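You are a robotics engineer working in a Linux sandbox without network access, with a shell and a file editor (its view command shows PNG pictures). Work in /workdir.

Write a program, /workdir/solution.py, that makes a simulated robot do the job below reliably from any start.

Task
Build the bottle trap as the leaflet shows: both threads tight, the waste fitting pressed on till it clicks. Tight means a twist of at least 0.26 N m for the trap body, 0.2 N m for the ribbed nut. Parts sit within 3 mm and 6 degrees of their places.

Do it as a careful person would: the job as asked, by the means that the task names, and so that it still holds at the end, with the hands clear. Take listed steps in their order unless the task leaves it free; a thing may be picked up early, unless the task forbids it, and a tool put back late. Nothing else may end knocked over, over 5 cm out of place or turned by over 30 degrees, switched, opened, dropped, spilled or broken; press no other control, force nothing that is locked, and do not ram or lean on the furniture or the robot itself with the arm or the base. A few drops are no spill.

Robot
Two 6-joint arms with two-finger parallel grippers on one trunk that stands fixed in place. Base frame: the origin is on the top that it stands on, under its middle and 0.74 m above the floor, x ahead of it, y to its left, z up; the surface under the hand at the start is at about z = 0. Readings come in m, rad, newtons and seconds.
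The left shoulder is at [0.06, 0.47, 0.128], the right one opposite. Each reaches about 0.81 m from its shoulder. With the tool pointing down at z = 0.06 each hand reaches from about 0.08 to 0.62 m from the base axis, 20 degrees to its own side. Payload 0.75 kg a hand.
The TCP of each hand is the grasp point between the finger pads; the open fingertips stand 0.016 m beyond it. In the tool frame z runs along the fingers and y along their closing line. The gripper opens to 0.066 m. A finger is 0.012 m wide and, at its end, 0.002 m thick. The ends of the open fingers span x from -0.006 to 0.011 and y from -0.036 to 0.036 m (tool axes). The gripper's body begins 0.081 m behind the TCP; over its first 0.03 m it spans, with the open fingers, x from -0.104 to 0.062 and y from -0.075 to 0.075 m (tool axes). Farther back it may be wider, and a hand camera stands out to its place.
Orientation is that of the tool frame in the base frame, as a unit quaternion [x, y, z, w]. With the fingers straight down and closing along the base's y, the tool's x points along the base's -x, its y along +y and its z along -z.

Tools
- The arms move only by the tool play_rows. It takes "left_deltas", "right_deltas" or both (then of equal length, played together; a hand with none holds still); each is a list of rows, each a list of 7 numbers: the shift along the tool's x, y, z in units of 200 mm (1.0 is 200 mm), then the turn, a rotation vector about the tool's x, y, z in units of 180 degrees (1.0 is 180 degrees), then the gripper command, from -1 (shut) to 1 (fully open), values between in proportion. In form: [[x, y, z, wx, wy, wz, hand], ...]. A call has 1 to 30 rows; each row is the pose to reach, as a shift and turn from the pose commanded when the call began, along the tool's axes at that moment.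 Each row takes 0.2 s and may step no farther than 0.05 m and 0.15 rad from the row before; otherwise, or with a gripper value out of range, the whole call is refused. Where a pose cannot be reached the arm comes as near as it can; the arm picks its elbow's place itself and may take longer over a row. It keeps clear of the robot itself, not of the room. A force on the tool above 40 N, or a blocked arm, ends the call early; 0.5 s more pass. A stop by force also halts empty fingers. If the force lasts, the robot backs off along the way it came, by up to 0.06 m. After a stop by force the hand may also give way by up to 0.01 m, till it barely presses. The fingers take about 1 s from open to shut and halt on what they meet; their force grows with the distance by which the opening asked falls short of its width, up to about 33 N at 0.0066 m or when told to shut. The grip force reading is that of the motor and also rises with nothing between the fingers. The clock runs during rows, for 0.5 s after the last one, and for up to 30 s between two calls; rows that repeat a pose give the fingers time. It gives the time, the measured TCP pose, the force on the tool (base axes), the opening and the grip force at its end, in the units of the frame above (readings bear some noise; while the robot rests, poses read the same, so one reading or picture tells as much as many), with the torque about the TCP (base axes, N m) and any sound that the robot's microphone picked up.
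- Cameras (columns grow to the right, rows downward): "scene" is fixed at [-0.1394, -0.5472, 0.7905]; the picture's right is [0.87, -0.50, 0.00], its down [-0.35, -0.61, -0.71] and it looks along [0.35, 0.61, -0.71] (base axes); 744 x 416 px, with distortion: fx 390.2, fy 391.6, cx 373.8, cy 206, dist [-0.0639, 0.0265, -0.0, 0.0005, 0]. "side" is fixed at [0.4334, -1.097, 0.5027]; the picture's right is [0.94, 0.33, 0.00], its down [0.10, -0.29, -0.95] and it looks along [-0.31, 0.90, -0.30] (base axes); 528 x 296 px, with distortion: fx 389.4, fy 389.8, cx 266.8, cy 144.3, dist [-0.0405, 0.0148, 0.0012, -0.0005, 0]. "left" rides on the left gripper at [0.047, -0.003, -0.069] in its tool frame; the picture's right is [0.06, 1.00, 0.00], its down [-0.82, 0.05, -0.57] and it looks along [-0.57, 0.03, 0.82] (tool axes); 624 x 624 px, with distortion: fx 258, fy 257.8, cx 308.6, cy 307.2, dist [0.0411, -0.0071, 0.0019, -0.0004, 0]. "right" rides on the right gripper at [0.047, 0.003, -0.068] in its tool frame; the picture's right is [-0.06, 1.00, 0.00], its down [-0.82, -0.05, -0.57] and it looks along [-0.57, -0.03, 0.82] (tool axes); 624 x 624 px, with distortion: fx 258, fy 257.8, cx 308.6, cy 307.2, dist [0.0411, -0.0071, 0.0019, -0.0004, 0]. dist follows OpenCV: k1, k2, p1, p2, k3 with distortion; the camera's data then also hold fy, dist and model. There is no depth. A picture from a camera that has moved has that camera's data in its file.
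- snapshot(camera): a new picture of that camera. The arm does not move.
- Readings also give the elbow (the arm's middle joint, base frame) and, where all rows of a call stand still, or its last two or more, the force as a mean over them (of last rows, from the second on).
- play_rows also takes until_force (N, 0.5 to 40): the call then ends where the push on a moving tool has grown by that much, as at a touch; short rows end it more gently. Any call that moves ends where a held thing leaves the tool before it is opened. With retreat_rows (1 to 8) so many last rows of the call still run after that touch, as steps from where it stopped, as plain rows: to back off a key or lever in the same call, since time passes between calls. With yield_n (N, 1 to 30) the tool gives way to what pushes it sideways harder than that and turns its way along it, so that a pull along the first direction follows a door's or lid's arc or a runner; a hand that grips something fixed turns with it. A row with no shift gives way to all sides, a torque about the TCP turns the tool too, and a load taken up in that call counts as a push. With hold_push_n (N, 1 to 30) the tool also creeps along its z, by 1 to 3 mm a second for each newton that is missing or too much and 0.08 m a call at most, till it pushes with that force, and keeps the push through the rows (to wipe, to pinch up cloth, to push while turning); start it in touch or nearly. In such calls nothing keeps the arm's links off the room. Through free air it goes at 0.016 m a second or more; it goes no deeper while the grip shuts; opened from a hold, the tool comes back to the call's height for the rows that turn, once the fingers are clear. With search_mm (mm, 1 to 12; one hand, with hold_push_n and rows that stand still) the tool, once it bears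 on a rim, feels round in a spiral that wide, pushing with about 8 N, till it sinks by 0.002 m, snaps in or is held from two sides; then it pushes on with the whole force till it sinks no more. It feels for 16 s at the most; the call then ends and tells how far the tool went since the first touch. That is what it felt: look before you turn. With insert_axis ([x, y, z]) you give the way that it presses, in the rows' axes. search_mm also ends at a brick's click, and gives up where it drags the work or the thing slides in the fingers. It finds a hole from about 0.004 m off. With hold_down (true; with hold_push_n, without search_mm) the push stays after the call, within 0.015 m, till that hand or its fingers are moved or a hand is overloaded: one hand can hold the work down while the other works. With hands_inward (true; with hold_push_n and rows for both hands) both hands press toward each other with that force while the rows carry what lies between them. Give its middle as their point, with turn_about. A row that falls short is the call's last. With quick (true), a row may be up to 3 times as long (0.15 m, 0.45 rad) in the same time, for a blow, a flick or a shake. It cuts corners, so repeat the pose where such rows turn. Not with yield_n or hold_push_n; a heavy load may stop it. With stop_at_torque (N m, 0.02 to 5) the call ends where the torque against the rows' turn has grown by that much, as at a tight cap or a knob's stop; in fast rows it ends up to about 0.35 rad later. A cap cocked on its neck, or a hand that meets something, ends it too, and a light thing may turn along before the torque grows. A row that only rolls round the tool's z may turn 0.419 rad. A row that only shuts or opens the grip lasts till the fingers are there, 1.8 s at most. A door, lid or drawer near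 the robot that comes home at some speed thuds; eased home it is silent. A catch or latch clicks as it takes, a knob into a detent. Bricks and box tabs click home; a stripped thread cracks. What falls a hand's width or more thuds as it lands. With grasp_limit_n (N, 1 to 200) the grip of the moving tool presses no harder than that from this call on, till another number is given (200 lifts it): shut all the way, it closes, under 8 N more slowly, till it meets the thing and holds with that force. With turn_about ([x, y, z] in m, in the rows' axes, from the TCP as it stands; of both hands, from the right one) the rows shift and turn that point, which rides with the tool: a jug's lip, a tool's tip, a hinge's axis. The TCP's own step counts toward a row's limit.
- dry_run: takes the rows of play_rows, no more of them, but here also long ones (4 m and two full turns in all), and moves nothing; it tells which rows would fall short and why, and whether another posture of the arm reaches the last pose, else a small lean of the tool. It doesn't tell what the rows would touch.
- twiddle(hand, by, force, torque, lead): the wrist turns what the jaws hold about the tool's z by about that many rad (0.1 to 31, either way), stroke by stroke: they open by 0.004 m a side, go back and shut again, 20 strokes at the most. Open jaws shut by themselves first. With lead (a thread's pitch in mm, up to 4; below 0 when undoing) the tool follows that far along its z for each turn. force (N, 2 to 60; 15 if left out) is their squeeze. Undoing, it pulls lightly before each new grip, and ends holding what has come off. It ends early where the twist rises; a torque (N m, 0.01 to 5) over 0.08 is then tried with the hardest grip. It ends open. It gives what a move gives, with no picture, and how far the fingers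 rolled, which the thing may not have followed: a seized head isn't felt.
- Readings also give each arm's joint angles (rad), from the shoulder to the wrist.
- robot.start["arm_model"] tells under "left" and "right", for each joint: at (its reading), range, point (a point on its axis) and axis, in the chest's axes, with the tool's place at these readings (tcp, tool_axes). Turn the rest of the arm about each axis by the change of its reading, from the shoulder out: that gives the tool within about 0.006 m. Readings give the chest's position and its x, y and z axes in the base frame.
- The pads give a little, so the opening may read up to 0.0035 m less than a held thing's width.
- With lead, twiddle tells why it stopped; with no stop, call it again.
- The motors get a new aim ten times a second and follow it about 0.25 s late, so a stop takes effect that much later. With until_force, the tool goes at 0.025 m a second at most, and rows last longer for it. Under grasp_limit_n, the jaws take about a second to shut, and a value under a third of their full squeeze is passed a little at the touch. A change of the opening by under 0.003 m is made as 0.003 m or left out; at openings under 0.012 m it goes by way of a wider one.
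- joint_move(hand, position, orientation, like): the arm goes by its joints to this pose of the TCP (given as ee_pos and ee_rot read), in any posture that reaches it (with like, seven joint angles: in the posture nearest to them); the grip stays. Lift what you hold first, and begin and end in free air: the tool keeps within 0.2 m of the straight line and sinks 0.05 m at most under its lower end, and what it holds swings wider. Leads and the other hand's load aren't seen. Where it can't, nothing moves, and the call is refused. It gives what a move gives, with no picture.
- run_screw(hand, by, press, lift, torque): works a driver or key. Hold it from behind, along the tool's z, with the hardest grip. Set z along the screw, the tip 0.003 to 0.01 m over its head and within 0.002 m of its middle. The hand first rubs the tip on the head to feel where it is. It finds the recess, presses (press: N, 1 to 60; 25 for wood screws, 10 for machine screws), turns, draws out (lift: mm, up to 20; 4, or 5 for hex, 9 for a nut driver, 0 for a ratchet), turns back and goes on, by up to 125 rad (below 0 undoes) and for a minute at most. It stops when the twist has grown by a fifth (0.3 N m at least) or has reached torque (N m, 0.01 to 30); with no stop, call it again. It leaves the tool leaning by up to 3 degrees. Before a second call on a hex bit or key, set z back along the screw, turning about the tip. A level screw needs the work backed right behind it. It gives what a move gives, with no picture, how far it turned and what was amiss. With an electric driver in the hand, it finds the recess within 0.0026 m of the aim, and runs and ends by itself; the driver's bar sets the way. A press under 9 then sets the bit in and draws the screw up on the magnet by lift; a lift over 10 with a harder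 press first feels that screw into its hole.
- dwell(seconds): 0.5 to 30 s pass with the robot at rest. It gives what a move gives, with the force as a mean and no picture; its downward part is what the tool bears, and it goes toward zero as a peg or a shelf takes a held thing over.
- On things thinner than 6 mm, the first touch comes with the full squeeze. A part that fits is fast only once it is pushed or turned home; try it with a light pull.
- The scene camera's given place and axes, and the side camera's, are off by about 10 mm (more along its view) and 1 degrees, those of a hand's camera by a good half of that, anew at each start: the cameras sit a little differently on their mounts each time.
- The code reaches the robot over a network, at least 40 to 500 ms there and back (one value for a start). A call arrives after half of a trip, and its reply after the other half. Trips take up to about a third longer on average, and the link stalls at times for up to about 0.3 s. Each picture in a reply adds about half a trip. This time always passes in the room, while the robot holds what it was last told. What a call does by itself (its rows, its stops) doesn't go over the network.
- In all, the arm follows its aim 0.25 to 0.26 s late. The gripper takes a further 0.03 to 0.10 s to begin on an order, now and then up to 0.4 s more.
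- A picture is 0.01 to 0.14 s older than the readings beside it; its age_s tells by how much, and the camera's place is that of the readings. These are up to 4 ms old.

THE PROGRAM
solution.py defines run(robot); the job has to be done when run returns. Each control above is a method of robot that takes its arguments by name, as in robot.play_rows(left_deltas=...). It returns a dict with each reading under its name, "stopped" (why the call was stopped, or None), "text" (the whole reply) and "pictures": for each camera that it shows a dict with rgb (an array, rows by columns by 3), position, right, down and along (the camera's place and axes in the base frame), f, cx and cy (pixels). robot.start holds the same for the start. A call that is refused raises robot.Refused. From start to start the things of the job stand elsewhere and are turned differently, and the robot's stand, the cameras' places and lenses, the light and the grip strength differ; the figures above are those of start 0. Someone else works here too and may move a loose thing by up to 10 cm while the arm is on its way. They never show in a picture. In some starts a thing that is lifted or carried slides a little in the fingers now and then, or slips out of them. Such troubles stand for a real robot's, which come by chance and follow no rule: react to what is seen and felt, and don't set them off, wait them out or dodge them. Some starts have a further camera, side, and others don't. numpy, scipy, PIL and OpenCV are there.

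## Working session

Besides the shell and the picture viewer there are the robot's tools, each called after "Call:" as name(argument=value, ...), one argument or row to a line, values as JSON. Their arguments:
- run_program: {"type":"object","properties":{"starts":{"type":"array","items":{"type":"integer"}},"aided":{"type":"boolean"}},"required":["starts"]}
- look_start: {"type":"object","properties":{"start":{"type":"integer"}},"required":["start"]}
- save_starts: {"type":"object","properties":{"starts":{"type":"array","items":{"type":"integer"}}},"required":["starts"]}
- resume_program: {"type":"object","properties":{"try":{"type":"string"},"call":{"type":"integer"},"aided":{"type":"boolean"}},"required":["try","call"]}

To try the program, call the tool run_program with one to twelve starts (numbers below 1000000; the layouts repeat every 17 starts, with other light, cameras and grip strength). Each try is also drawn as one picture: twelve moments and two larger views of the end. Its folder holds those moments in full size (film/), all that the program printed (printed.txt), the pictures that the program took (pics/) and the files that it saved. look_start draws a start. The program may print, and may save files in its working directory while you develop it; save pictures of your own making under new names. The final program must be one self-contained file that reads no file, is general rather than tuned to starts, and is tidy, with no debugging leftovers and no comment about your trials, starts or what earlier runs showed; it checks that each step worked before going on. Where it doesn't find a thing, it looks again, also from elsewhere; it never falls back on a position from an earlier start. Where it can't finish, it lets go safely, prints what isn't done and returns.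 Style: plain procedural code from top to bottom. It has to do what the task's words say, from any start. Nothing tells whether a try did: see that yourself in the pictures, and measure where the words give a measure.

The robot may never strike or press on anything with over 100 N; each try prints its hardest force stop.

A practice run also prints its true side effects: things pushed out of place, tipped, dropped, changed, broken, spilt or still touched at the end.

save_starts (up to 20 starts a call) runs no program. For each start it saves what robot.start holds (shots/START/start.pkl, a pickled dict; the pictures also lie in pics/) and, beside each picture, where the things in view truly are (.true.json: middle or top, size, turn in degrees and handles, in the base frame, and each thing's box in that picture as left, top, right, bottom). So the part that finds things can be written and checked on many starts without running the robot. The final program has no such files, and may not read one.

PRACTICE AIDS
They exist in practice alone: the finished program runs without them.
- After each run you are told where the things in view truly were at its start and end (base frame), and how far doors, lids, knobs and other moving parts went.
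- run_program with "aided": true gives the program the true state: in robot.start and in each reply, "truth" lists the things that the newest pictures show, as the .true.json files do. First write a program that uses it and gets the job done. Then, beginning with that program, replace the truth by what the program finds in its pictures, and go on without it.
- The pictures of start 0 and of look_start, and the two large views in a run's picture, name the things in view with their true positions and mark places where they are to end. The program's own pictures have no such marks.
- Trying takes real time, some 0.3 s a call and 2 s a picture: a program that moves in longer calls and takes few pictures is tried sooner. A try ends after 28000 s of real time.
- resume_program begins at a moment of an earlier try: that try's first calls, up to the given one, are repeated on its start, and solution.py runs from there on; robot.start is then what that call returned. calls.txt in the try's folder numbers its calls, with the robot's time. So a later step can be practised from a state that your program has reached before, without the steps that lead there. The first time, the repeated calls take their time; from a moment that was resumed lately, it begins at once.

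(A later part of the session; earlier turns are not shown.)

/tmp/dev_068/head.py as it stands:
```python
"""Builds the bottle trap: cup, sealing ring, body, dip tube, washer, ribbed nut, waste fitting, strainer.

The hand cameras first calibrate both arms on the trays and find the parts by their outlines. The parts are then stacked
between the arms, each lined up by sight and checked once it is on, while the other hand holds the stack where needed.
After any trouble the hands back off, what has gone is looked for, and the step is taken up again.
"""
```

Call:
run_program(
  starts=[145,146,147,148,149,150,151,152,153,154,155,156],
  aided=false,
)

```text
start 145: the program ran to its end; ended at 1222 s after 726 calls; force stops 0; side effects: none; picture: runs/071_start145/film.png
truly, at the start (base frame, m): sediment cup middle [0.109, 0.034, 0.024], turned -104.0 degrees; sealing ring middle [0.083, 0.255, 0.014], turned -83.0 degrees; dip tube middle [0.194, 0.188, 0.067], turned 114.0 degrees; rubber washer middle [0.058, -0.183, 0.015], turned -84.0 degrees; waste strainer middle [0.218, -0.205, 0.021], turned 175.0 degrees; trap body middle [0.24, 0.295, 0.029], turned 66.0 degrees; ribbed nut middle [0.108, -0.291, 0.017], turned 112.0 degrees; waste fitting middle [0.13, -0.15, 0.027], turned 163.0 degrees; trap leaflet middle [0.452, 0.113, 0.133], turned -93.0 degrees; waste parts tray middle [0.132, -0.22, 0.007], turned -84.0 degrees; trap parts tray middle [0.152, 0.263, 0.009], turned -83.0 degrees
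truly, at the end (base frame, m): sediment cup middle [0.163, -0.002, 0.024], turned -80.0 degrees; sealing ring middle [0.163, -0.003, 0.038], turned -102.0 degrees; dip tube middle [0.162, -0.002, 0.111], turned 176.0 degrees; rubber washer middle [0.163, -0.002, 0.124], turned -169.0 degrees; waste strainer middle [0.162, -0.003, 0.198], turned 101.0 degrees; trap body middle [0.158, 0.01, 0.079], turned 112.0 degrees; ribbed nut middle [0.163, -0.002, 0.119], turned 2.0 degrees; waste fitting middle [0.162, -0.002, 0.174], turned 64.0 degrees; trap parts tray middle [0.152, 0.263, 0.009], turned -83.0 degrees; waste parts tray middle [0.132, -0.22, 0.007], turned -84.0 degrees
Trouble: the left arm was stopped: stopped in row 4 (left hand): the held thing left the tool; the commanded pose is now the measured one
The body is tight: the twist reads 0.64 N m.
The nut is tight: the twist reads 0.70 N m.
The fitting has clicked.
The bottle trap is built.

start 146: the program ran to its end; ended at 1069 s after 657 calls; force stops 0; side effects: none; picture: runs/071_start146/film.png
truly, at the start (base frame, m): sediment cup middle [0.1, 0.007, 0.024], turned -85.0 degrees; sealing ring middle [0.036, 0.223, 0.014], turned -105.0 degrees; dip tube middle [0.046, 0.304, 0.067], turned -54.0 degrees; rubber washer middle [0.066, -0.201, 0.015], turned -91.0 degrees; waste strainer middle [0.153, -0.294, 0.021], turned 180.0 degrees; trap body middle [0.147, 0.274, 0.031], turned 91.0 degrees; ribbed nut middle [0.242, -0.311, 0.017], turned 23.0 degrees; waste fitting middle [0.239, -0.19, 0.027], turned -32.0 degrees; trap leaflet middle [0.425, 0.081, 0.133], turned -84.0 degrees; trap parts tray middle [0.103, 0.205, 0.009], turned -105.0 degrees; waste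 parts tray middle [0.135, -0.247, 0.007], turned -91.0 degrees
truly, at the end (base frame, m): sediment cup middle [0.161, -0.001, 0.024], turned 161.0 degrees; sealing ring middle [0.161, 0.0, 0.038], turned -130.0 degrees; dip tube middle [0.161, 0.0, 0.111], turned -102.0 degrees; rubber washer middle [0.161, -0.001, 0.124], turned 164.0 degrees; waste strainer middle [0.161, -0.001, 0.198], turned 102.0 degrees; trap body middle [0.164, -0.014, 0.079], turned -80.0 degrees; ribbed nut middle [0.161, -0.001, 0.119], turned -44.0 degrees; waste fitting middle [0.161, 0.0, 0.174], turned -105.0 degrees; waste parts tray middle [0.135, -0.247, 0.007], turned -91.0 degrees; trap parts tray middle [0.103, 0.205, 0.009], turned -105.0 degrees
The body is tight: the twist reads 0.72 N m.
The nut is tight: the twist reads 0.68 N m.
The fitting has clicked.
The bottle trap is built.

start 147: the program ran to its end; ended at 1772 s after 921 calls; force stops 0; side effects: none; picture: runs/071_start147/film.png
truly, at the start (base frame, m): sediment cup middle [0.129, 0.036, 0.024], turned -97.0 degrees; sealing ring middle [0.057, 0.231, 0.014], turned -77.0 degrees; dip tube middle [0.169, 0.199, 0.067], turned -171.0 degrees; rubber washer middle [0.075, -0.192, 0.015], turned -95.0 degrees; waste strainer middle [0.19, -0.308, 0.021], turned -57.0 degrees; trap body middle [0.175, 0.311, 0.029], turned 40.0 degrees; ribbed nut middle [0.066, -0.299, 0.017], turned -62.0 degrees; waste fitting middle [0.217, -0.213, 0.027], turned -79.0 degrees; trap leaflet middle [0.411, -0.08, 0.133], turned -86.0 degrees; waste parts tray middle [0.141, -0.243, 0.007], turned -95.0 degrees; trap parts tray middle [0.126, 0.246, 0.009], turned -77.0 degrees
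truly, at the end (base frame, m): sediment cup middle [0.163, 0.002, 0.024], turned -132.0 degrees; sealing ring middle [0.164, 0.001, 0.038], turned -71.0 degrees; dip tube middle [0.163, 0.002, 0.111], turned -84.0 degrees; rubber washer middle [0.163, 0.002, 0.124], turned 157.0 degrees; waste strainer middle [0.163, 0.001, 0.198], turned -112.0 degrees; trap body middle [0.165, -0.011, 0.079], turned -81.0 degrees; ribbed nut middle [0.163, 0.002, 0.119], turned 170.0 degrees; waste fitting middle [0.163, 0.002, 0.174], turned -146.0 degrees; waste parts tray middle [0.141, -0.243, 0.007], turned -95.0 degrees; trap parts tray middle [0.126, 0.246, 0.009], turned -77.0 degrees
Trouble: the left arm was stopped: stopped in row 6 (left hand): the held thing left the tool; the commanded pose is now the measured one
Trouble: the left arm was stopped: stopped in row 5 (left hand): the held thing left the tool; the commanded pose is now the measured one
The body is tight: the twist reads 0.59 N m.
The nut is tight: the twist reads 0.87 N m.
The fitting has clicked.
The bottle trap is built.

start 148: the program ran to its end; ended at 1401 s after 870 calls; force stops 0; side effects: none; picture: runs/071_start148/film.png
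truly, at the start (base frame, m): sediment cup middle [0.13, 0.019, 0.024], turned -114.0 degrees; sealing ring middle [0.093, 0.255, 0.014], turned -84.0 degrees; dip tube middle [0.175, 0.189, 0.067], turned -5.0 degrees; rubber washer middle [0.035, -0.174, 0.015], turned -97.0 degrees; waste strainer middle [0.156, -0.267, 0.021], turned 39.0 degrees; trap body middle [0.175, 0.336, 0.031], turned 114.0 degrees; ribbed nut middle [0.035, -0.26, 0.017], turned -97.0 degrees; waste fitting middle [0.119, -0.158, 0.027], turned 124.0 degrees; waste parts tray middle [0.099, -0.227, 0.007], turned -97.0 degrees; trap parts tray middle [0.163, 0.262, 0.009], turned -84.0 degrees; trap leaflet middle [0.449, 0.012, 0.133], turned -89.0 degrees
truly, at the end (base frame, m): sediment cup middle [0.169, 0.004, 0.024], turned -100.0 degrees; sealing ring middle [0.169, 0.004, 0.038], turned -50.0 degrees; dip tube middle [0.169, 0.003, 0.111], turned 77.0 degrees; rubber washer middle [0.169, 0.003, 0.124], turned -162.0 degrees; waste strainer middle [0.168, 0.003, 0.198], turned -45.0 degrees; trap body middle [0.174, -0.008, 0.079], turned -69.0 degrees; ribbed nut middle [0.169, 0.004, 0.119], turned -160.0 degrees; waste fitting middle [0.169, 0.003, 0.174], turned 32.0 degrees; trap parts tray middle [0.163, 0.262, 0.009], turned -84.0 degrees; waste parts tray middle [0.099, -0.227, 0.007], turned -97.0 degrees
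Trouble: the left arm was stopped: stopped in row 6 (left hand): the held thing left the tool; the commanded pose is now the measured one
The body is tight: the twist reads 0.72 N m.
Trouble: the washer is not home
Trouble: the nut is not where it was
The nut is tight: the twist reads 0.59 N m.
The fitting has clicked.
The bottle trap is built.

start 149: the program ran to its end; ended at 1103 s after 688 calls; force stops 0; side effects: none; picture: runs/071_start149/film.png
truly, at the start (base frame, m): sediment cup middle [0.191, 0.017, 0.024], turned 108.0 degrees; sealing ring middle [0.28, -0.26, 0.014], turned 85.0 degrees; dip tube middle [0.258, -0.195, 0.067], turned 89.0 degrees; rubber washer middle [0.218, 0.205, 0.015], turned 87.0 degrees; waste strainer middle [0.106, 0.296, 0.021], turned 60.0 degrees; trap body middle [0.161, -0.277, 0.029], turned -43.0 degrees; ribbed nut middle [0.198, 0.308, 0.017], turned 90.0 degrees; waste fitting middle [0.135, 0.221, 0.027], turned 179.0 degrees; waste parts tray middle [0.15, 0.253, 0.007], turned 87.0 degrees; trap parts tray middle [0.21, -0.255, 0.009], turned 85.0 degrees
truly, at the end (base frame, m): sediment cup middle [0.153, 0.001, 0.024], turned 104.0 degrees; sealing ring middle [0.153, 0.002, 0.038], turned -144.0 degrees; dip tube middle [0.153, 0.0, 0.111], turned 27.0 degrees; rubber washer middle [0.153, 0.001, 0.124], turned 158.0 degrees; waste strainer middle [0.153, 0.0, 0.198], turned 143.0 degrees; trap body middle [0.157, 0.014, 0.079], turned 73.0 degrees; ribbed nut middle [0.153, 0.001, 0.119], turned 137.0 degrees; waste fitting middle [0.153, 0.0, 0.174], turned -97.0 degrees; trap parts tray middle [0.21, -0.254, 0.009], turned 85.0 degrees; waste parts tray middle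 [0.15, 0.253, 0.007], turned 87.0 degrees
The body is tight: the twist reads 0.58 N m.
The nut is tight: the twist reads 0.64 N m.
The fitting has clicked.
The bottle trap is built.

start 150: the program ran to its end; ended at 947 s after 587 calls; force stops 0; side effects: none; picture: runs/071_start150/film.png
truly, at the start (base frame, m): sediment cup middle [0.108, 0.023, 0.024], turned -95.0 degrees; sealing ring middle [0.049, 0.209, 0.014], turned -65.0 degrees; dip tube middle [0.201, 0.276, 0.067], turned 33.0 degrees; rubber washer middle [0.03, -0.186, 0.015], turned -80.0 degrees; waste strainer middle [0.12, -0.273, 0.021], turned 14.0 degrees; trap body middle [0.124, 0.274, 0.043], turned -65.0 degrees; ribbed nut middle [0.054, -0.268, 0.017], turned -80.0 degrees; waste fitting middle [0.221, -0.231, 0.027], turned 15.0 degrees; waste parts tray middle [0.106, -0.218, 0.007], turned -80.0 degrees
truly, at the end (base frame, m): sediment cup middle [0.163, 0.004, 0.024], turned -9.0 degrees; sealing ring middle [0.163, 0.004, 0.038], turned 32.0 degrees; dip tube middle [0.162, 0.004, 0.111], turned 91.0 degrees; rubber washer middle [0.162, 0.005, 0.124], turned 169.0 degrees; waste strainer middle [0.162, 0.004, 0.198], turned -68.0 degrees; trap body middle [0.167, -0.008, 0.079], turned -70.0 degrees; ribbed nut middle [0.163, 0.004, 0.119], turned 102.0 degrees; waste fitting middle [0.162, 0.004, 0.174], turned -58.0 degrees; trap parts tray middle [0.113, 0.239, 0.009], turned -65.0 degrees; waste parts tray middle [0.106, -0.218, 0.007], turned -80.0 degrees
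The body is tight: the twist reads 0.61 N m.
The nut is tight: the twist reads 0.64 N m.
The fitting has clicked.
The bottle trap is built.

start 151: the program ran to its end; ended at 1111 s after 655 calls; force stops 0; side effects: none; picture: runs/071_start151/film.png
truly, at the start (base frame, m): sediment cup middle [0.12, 0.002, 0.024], turned -109.0 degrees; sealing ring middle [0.055, 0.229, 0.014], turned -73.0 degrees; dip tube middle [0.212, 0.321, 0.067], turned -62.0 degrees; rubber washer middle [0.066, -0.195, 0.015], turned -102.0 degrees; waste strainer middle [0.205, -0.323, 0.021], turned -146.0 degrees; trap body middle [0.139, 0.282, 0.043], turned -73.0 degrees; ribbed nut middle [0.106, -0.269, 0.017], turned 163.0 degrees; waste fitting middle [0.219, -0.231, 0.027], turned -15.0 degrees; trap leaflet middle [0.412, 0.055, 0.133], turned -88.0 degrees; waste parts tray middle [0.125, -0.254, 0.007], turned -102.0 degrees; trap parts tray middle [0.123, 0.249, 0.009], turned -73.0 degrees
truly, at the end (base frame, m): sediment cup middle [0.155, 0.002, 0.024], turned -96.0 degrees; sealing ring middle [0.155, 0.002, 0.038], turned 48.0 degrees; dip tube middle [0.154, 0.002, 0.111], turned -10.0 degrees; rubber washer middle [0.155, 0.002, 0.124], turned 151.0 degrees; waste strainer middle [0.154, 0.001, 0.198], turned 157.0 degrees; trap body middle [0.157, -0.011, 0.079], turned -78.0 degrees; ribbed nut middle [0.155, 0.002, 0.119], turned 53.0 degrees; waste fitting middle [0.154, 0.002, 0.174], turned -79.0 degrees; waste parts tray middle [0.125, -0.254, 0.007], turned -102.0 degrees; trap parts tray middle [0.123, 0.249, 0.009], turned -73.0 degrees
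The body is tight: the twist reads 0.76 N m.
The nut is tight: the twist reads 0.75 N m.
The fitting has clicked.
The bottle trap is built.

start 152: the program ran to its end; ended at 1038 s after 638 calls; force stops 0; side effects: none; picture: runs/071_start152/film.png
truly, at the start (base frame, m): sediment cup middle [0.128, 0.032, 0.024], turned -86.0 degrees; sealing ring middle [0.034, 0.25, 0.014], turned -96.0 degrees; dip tube middle [0.211, 0.203, 0.067], turned -21.0 degrees; rubber washer middle [0.04, -0.177, 0.015], turned -88.0 degrees; waste strainer middle [0.167, -0.263, 0.021], turned -88.0 degrees; trap body middle [0.131, 0.267, 0.043], turned -96.0 degrees; ribbed nut middle [0.018, -0.296, 0.017], turned -131.0 degrees; waste fitting middle [0.22, -0.148, 0.027], turned 151.0 degrees; trap leaflet middle [0.441, 0.082, 0.133], turned -81.0 degrees; waste parts tray middle [0.111, -0.22, 0.007], turned -88.0 degrees; trap parts tray middle [0.103, 0.243, 0.009], turned -96.0 degrees
truly, at the end (base frame, m): sediment cup middle [0.162, -0.001, 0.024], turned -9.0 degrees; sealing ring middle [0.162, -0.001, 0.038], turned -112.0 degrees; dip tube middle [0.161, -0.001, 0.111], turned 50.0 degrees; rubber washer middle [0.162, -0.001, 0.124], turned 169.0 degrees; waste strainer middle [0.161, -0.001, 0.198], turned -161.0 degrees; trap body middle [0.166, -0.013, 0.079], turned -71.0 degrees; ribbed nut middle [0.162, -0.001, 0.119], turned 106.0 degrees; waste fitting middle [0.161, -0.001, 0.174], turned 78.0 degrees; trap parts tray middle [0.103, 0.243, 0.009], turned -96.0 degrees; waste parts tray middle [0.111, -0.221, 0.007], turned -88.0 degrees
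The body is tight: the twist reads 0.58 N m.
The nut is tight: the twist reads 0.60 N m.
The fitting has clicked.
The bottle trap is built.

start 153: the program ran to its end; ended at 1321 s after 795 calls; force stops 0; side effects: none; picture: runs/071_start153/film.png
truly, at the start (base frame, m): sediment cup middle [0.134, 0.017, 0.024], turned -98.0 degrees; sealing ring middle [0.096, 0.225, 0.014], turned -82.0 degrees; dip tube middle [0.245, 0.207, 0.067], turned -82.0 degrees; rubber washer middle [0.055, -0.188, 0.015], turned -82.0 degrees; waste strainer middle [0.192, -0.259, 0.021], turned -82.0 degrees; trap body middle [0.237, 0.322, 0.031], turned 144.0 degrees; ribbed nut middle [0.107, -0.266, 0.017], turned -85.0 degrees; waste fitting middle [0.221, -0.172, 0.027], turned 136.0 degrees; trap leaflet middle [0.467, 0.053, 0.133], turned -86.0 degrees; trap parts tray middle [0.165, 0.235, 0.009], turned -82.0 degrees; waste parts tray middle [0.131, -0.222, 0.007], turned -82.0 degrees
truly, at the end (base frame, m): sediment cup middle [0.166, 0.0, 0.024], turned 90.0 degrees; sealing ring middle [0.166, 0.001, 0.038], turned -99.0 degrees; dip tube middle [0.165, 0.0, 0.111], turned -20.0 degrees; rubber washer middle [0.165, 0.0, 0.124], turned 158.0 degrees; waste strainer middle [0.165, 0.001, 0.198], turned -152.0 degrees; trap body middle [0.169, -0.013, 0.079], turned -77.0 degrees; ribbed nut middle [0.166, 0.0, 0.119], turned 172.0 degrees; waste fitting middle [0.165, 0.0, 0.174], turned 57.0 degrees; trap parts tray middle [0.165, 0.235, 0.009], turned -82.0 degrees; waste parts tray middle [0.131, -0.222, 0.007], turned -82.0 degrees
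Trouble: the left arm was stopped: stopped in row 4 (left hand): the held thing left the tool; the commanded pose is now the measured one
Trouble: the left arm was stopped: stopped in row 4 (left hand): the held thing left the tool; the commanded pose is now the measured one
The body is tight: the twist reads 0.66 N m.
The nut is tight: the twist reads 0.63 N m.
The fitting has clicked.
The bottle trap is built.

start 154: the program ran to its end; ended at 990 s after 613 calls; force stops 0; side effects: none; picture: runs/071_start154/film.png
truly, at the start (base frame, m): sediment cup middle [0.13, 0.021, 0.024], turned -118.0 degrees; sealing ring middle [0.088, 0.196, 0.014], turned -75.0 degrees; dip tube middle [0.266, 0.19, 0.067], turned 166.0 degrees; rubber washer middle [0.072, -0.211, 0.015], turned -75.0 degrees; waste strainer middle [0.185, -0.273, 0.021], turned -108.0 degrees; trap body middle [0.173, 0.245, 0.043], turned -75.0 degrees; ribbed nut middle [0.103, -0.291, 0.017], turned -75.0 degrees; waste fitting middle [0.199, -0.183, 0.027], turned -75.0 degrees; trap leaflet middle [0.481, -0.027, 0.133], turned -92.0 degrees; trap parts tray middle [0.156, 0.213, 0.009], turned -75.0 degrees; waste parts tray middle [0.151, -0.237, 0.007], turned -75.0 degrees
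truly, at the end (base frame, m): sediment cup middle [0.167, 0.0, 0.024], turned -37.0 degrees; sealing ring middle [0.167, -0.001, 0.038], turned 20.0 degrees; dip tube middle [0.167, 0.001, 0.111], turned -131.0 degrees; rubber washer middle [0.168, 0.0, 0.124], turned 170.0 degrees; waste strainer middle [0.167, 0.001, 0.198], turned 178.0 degrees; trap body middle [0.172, -0.012, 0.079], turned -68.0 degrees; ribbed nut middle [0.167, 0.0, 0.119], turned -173.0 degrees; waste fitting middle [0.167, 0.001, 0.174], turned -148.0 degrees; waste parts tray middle [0.151, -0.237, 0.007], turned -75.0 degrees; trap parts tray middle [0.156, 0.213, 0.009], turned -75.0 degrees
The body is tight: the twist reads 0.76 N m.
The nut is tight: the twist reads 0.64 N m.
The fitting has clicked.
The bottle trap is built.

start 155: the program ran to its end; ended at 1142 s after 689 calls; force stops 0; side effects: none; picture: runs/071_start155/film.png
truly, at the start (base frame, m): sediment cup middle [0.132, 0.015, 0.024], turned -74.0 degrees; sealing ring middle [0.088, 0.186, 0.014], turned -62.0 degrees; dip tube middle [0.011, 0.236, 0.067], turned -120.0 degrees; rubber washer middle [0.053, -0.191, 0.015], turned -81.0 degrees; waste strainer middle [0.191, -0.26, 0.021], turned -81.0 degrees; trap body middle [0.16, 0.254, 0.043], turned -62.0 degrees; ribbed nut middle [0.044, -0.303, 0.017], turned 54.0 degrees; waste fitting middle [0.152, -0.178, 0.027], turned -46.0 degrees; trap parts tray middle [0.15, 0.219, 0.009], turned -62.0 degrees; waste parts tray middle [0.13, -0.224, 0.007], turned -81.0 degrees
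truly, at the end (base frame, m): sediment cup middle [0.159, -0.002, 0.024], turned -51.0 degrees; sealing ring middle [0.16, -0.002, 0.038], turned 16.0 degrees; dip tube middle [0.159, -0.001, 0.111], turned 0.0 degrees; rubber washer middle [0.159, -0.001, 0.124], turned 177.0 degrees; waste strainer middle [0.158, -0.001, 0.198], turned -153.0 degrees; trap body middle [0.166, -0.013, 0.079], turned -60.0 degrees; ribbed nut middle [0.159, -0.002, 0.119], turned -65.0 degrees; waste fitting middle [0.159, -0.001, 0.174], turned -127.0 degrees; waste parts tray middle [0.13, -0.224, 0.007], turned -81.0 degrees; trap parts tray middle [0.15, 0.219, 0.009], turned -62.0 degrees
The body is tight: the twist reads 0.62 N m.
The nut is tight: the twist reads 0.81 N m.
The fitting has clicked.
The bottle trap is built.

start 156: the program ran to its end; ended at 1136 s after 697 calls; force stops 0; side effects: none; picture: runs/071_start156/film.png
truly, at the start (base frame, m): sediment cup middle [0.106, -0.006, 0.024], turned -86.0 degrees; sealing ring middle [0.061, 0.189, 0.014], turned -81.0 degrees; dip tube middle [0.171, 0.171, 0.067], turned -161.0 degrees; rubber washer middle [0.066, -0.211, 0.015], turned -92.0 degrees; waste strainer middle [0.188, -0.305, 0.021], turned -92.0 degrees; trap body middle [0.223, 0.265, 0.029], turned 82.0 degrees; ribbed nut middle [0.153, -0.24, 0.017], turned 167.0 degrees; waste fitting middle [0.244, -0.23, 0.027], turned -68.0 degrees; waste parts tray middle [0.134, -0.258, 0.007], turned -92.0 degrees; trap leaflet middle [0.478, -0.049, 0.133], turned -77.0 degrees
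truly, at the end (base frame, m): sediment cup middle [0.17, -0.001, 0.024], turned 59.0 degrees; sealing ring middle [0.17, -0.001, 0.038], turned 144.0 degrees; dip tube middle [0.17, 0.0, 0.111], turned -76.0 degrees; rubber washer middle [0.17, 0.0, 0.124], turned 162.0 degrees; waste strainer middle [0.17, 0.001, 0.198], turned -155.0 degrees; trap body middle [0.166, -0.013, 0.079], turned -105.0 degrees; ribbed nut middle [0.17, -0.001, 0.119], turned -12.0 degrees; waste fitting middle [0.17, 0.0, 0.174], turned -122.0 degrees; waste parts tray middle [0.134, -0.258, 0.007], turned -92.0 degrees; trap parts tray middle [0.13, 0.201, 0.009], turned -80.0 degrees
Trouble: the left arm was stopped: stopped in row 10 (left hand): the held thing left the tool; the commanded pose is now the measured one
The body is tight: the twist reads 0.64 N m.
The nut is tight: the twist reads 0.79 N m.
The fitting has clicked.
The bottle trap is built.
```

```bash
cd /workdir; ls runs/071_start147 runs/071_start147/film | head -40; cmp <(cd dev; cat head.py arm.py eye.py cal.py parts.py find.py room.py job.py | grep -v '#D$') solution.py && echo same; cp solution.py /tmp/final_071.py
```

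```text
runs/071_start147:
calls.txt
film
film.png
pics
printed.txt
solution.py

runs/071_start147/film:
00_0s.png
01_58s.png
02_98s.png
03_185s.png
04_297s.png
05_410s.png
06_628s.png
07_821s.png
08_1012s.png
09_1250s.png
10_1459s.png
11_1772s.png
same
```

View /workdir/runs/071_start147/film.png

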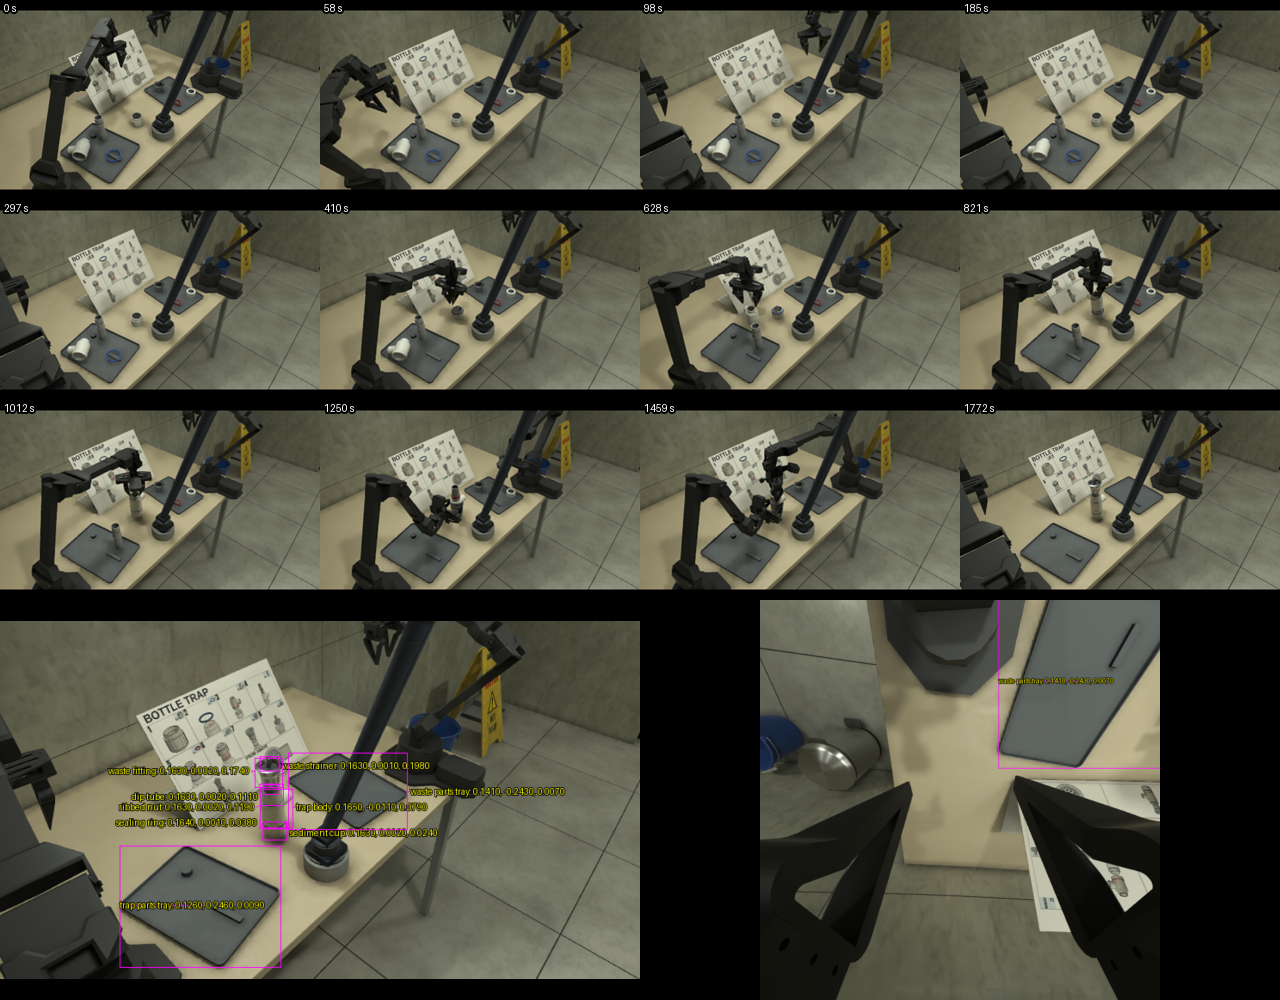

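View /workdir/runs/071_start148/film.png

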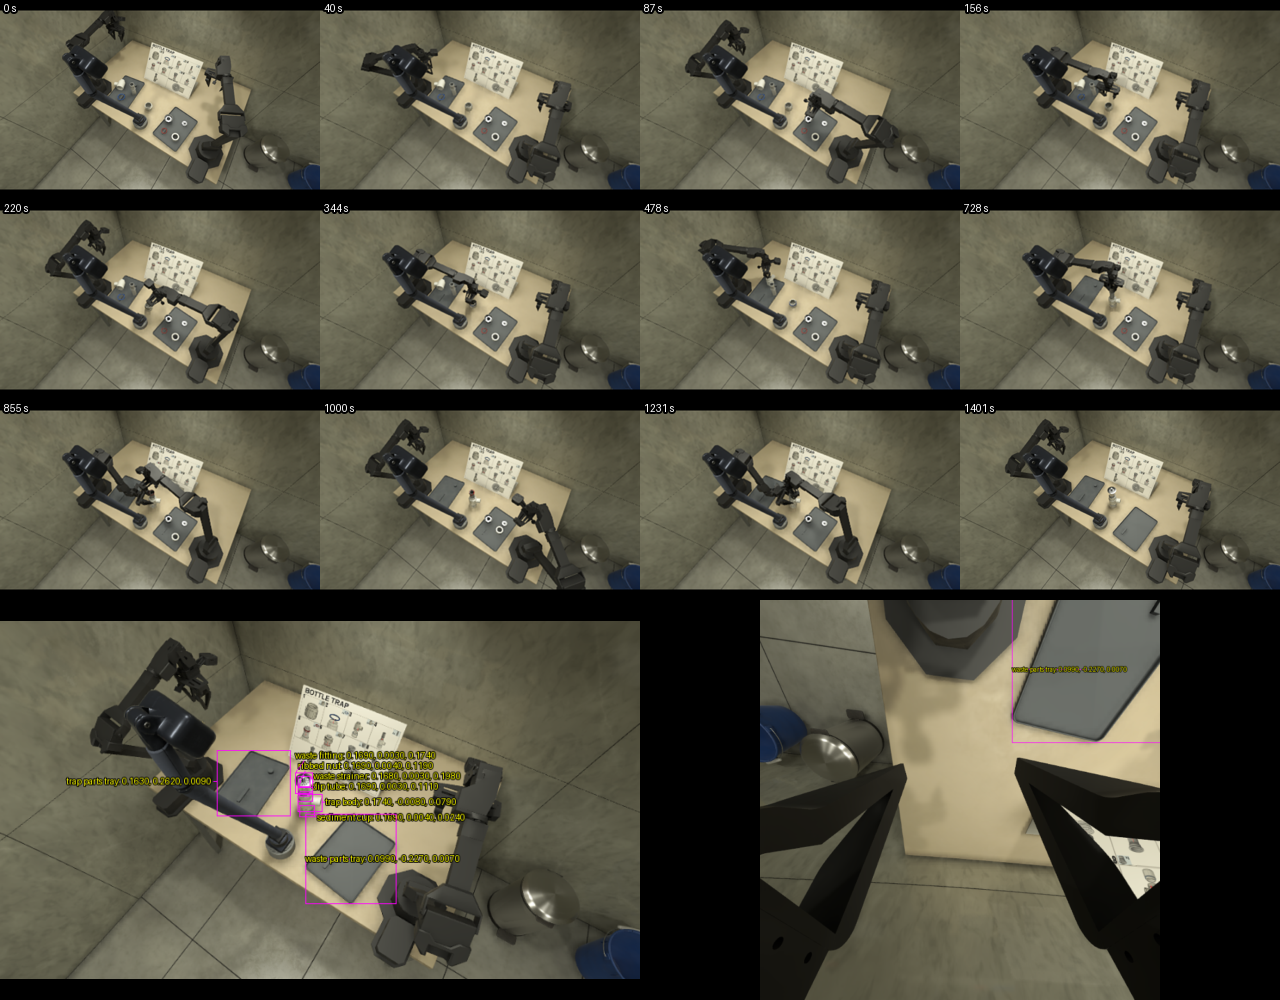

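```bash
cd /workdir; head -5 runs/071_start147/calls.txt; for s in 145 146 147 148 149 150 151 152 153 154 155 156; do echo "== $s: slips $(grep -c 'left the tool' runs/071_start$s/printed.txt), thuds $(grep -ci thud runs/071_start$s/calls.txt), cracks $(grep -ci crack runs/071_start$s/calls.txt), same file: $(cmp -s runs/071_start$s/solution.py solution.py && echo yes || echo no)"; grep -n -i -E "left the tool|thud" runs/071_start$s/calls.txt | cut -c1-220; done; echo; grep -n -E "open\(|pickle|np\.load|imread|imwrite|\.save\(|truth|json" solution.py; sed -n 1,15p solution.py; grep -n -i -E "trial|start [0-9]|earlier run|debug" solution.py
```

```text
1 1.2 s joint_move
2 4.1 s play_rows
3 5.2 s joint_move
4 7.3 s play_rows
5 7.7 s dry_run
== 145: slips 1, thuds 0, cracks 0, same file: yes
== 146: slips 0, thuds 0, cracks 0, same file: yes
== 147: slips 2, thuds 0, cracks 0, same file: yes
== 148: slips 1, thuds 0, cracks 0, same file: yes
== 149: slips 0, thuds 0, cracks 0, same file: yes
== 150: slips 0, thuds 0, cracks 0, same file: yes
== 151: slips 0, thuds 0, cracks 0, same file: yes
== 152: slips 0, thuds 0, cracks 0, same file: yes
== 153: slips 2, thuds 0, cracks 0, same file: yes
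== 154: slips 0, thuds 0, cracks 0, same file: yes
== 155: slips 0, thuds 0, cracks 0, same file: yes
== 156: slips 1, thuds 0, cracks 0, same file: yes

"""Builds the bottle trap: cup, sealing ring, body, dip tube, washer, ribbed nut, waste fitting, strainer.

The hand cameras first calibrate both arms on the trays and find the parts by their outlines. The parts are then stacked
between the arms, each lined up by sight and checked once it is on, while the other hand holds the stack where needed.
After any trouble the hands back off, what has gone is looked for, and the step is taken up again.
"""
import cv2
import numpy as np
from scipy.ndimage import uniform_filter
from scipy.spatial import cKDTree
from scipy.spatial.transform import Rotation

HANDS = ('left', 'right')
UP = np.array([0.0, 0.0, 1.0])
```

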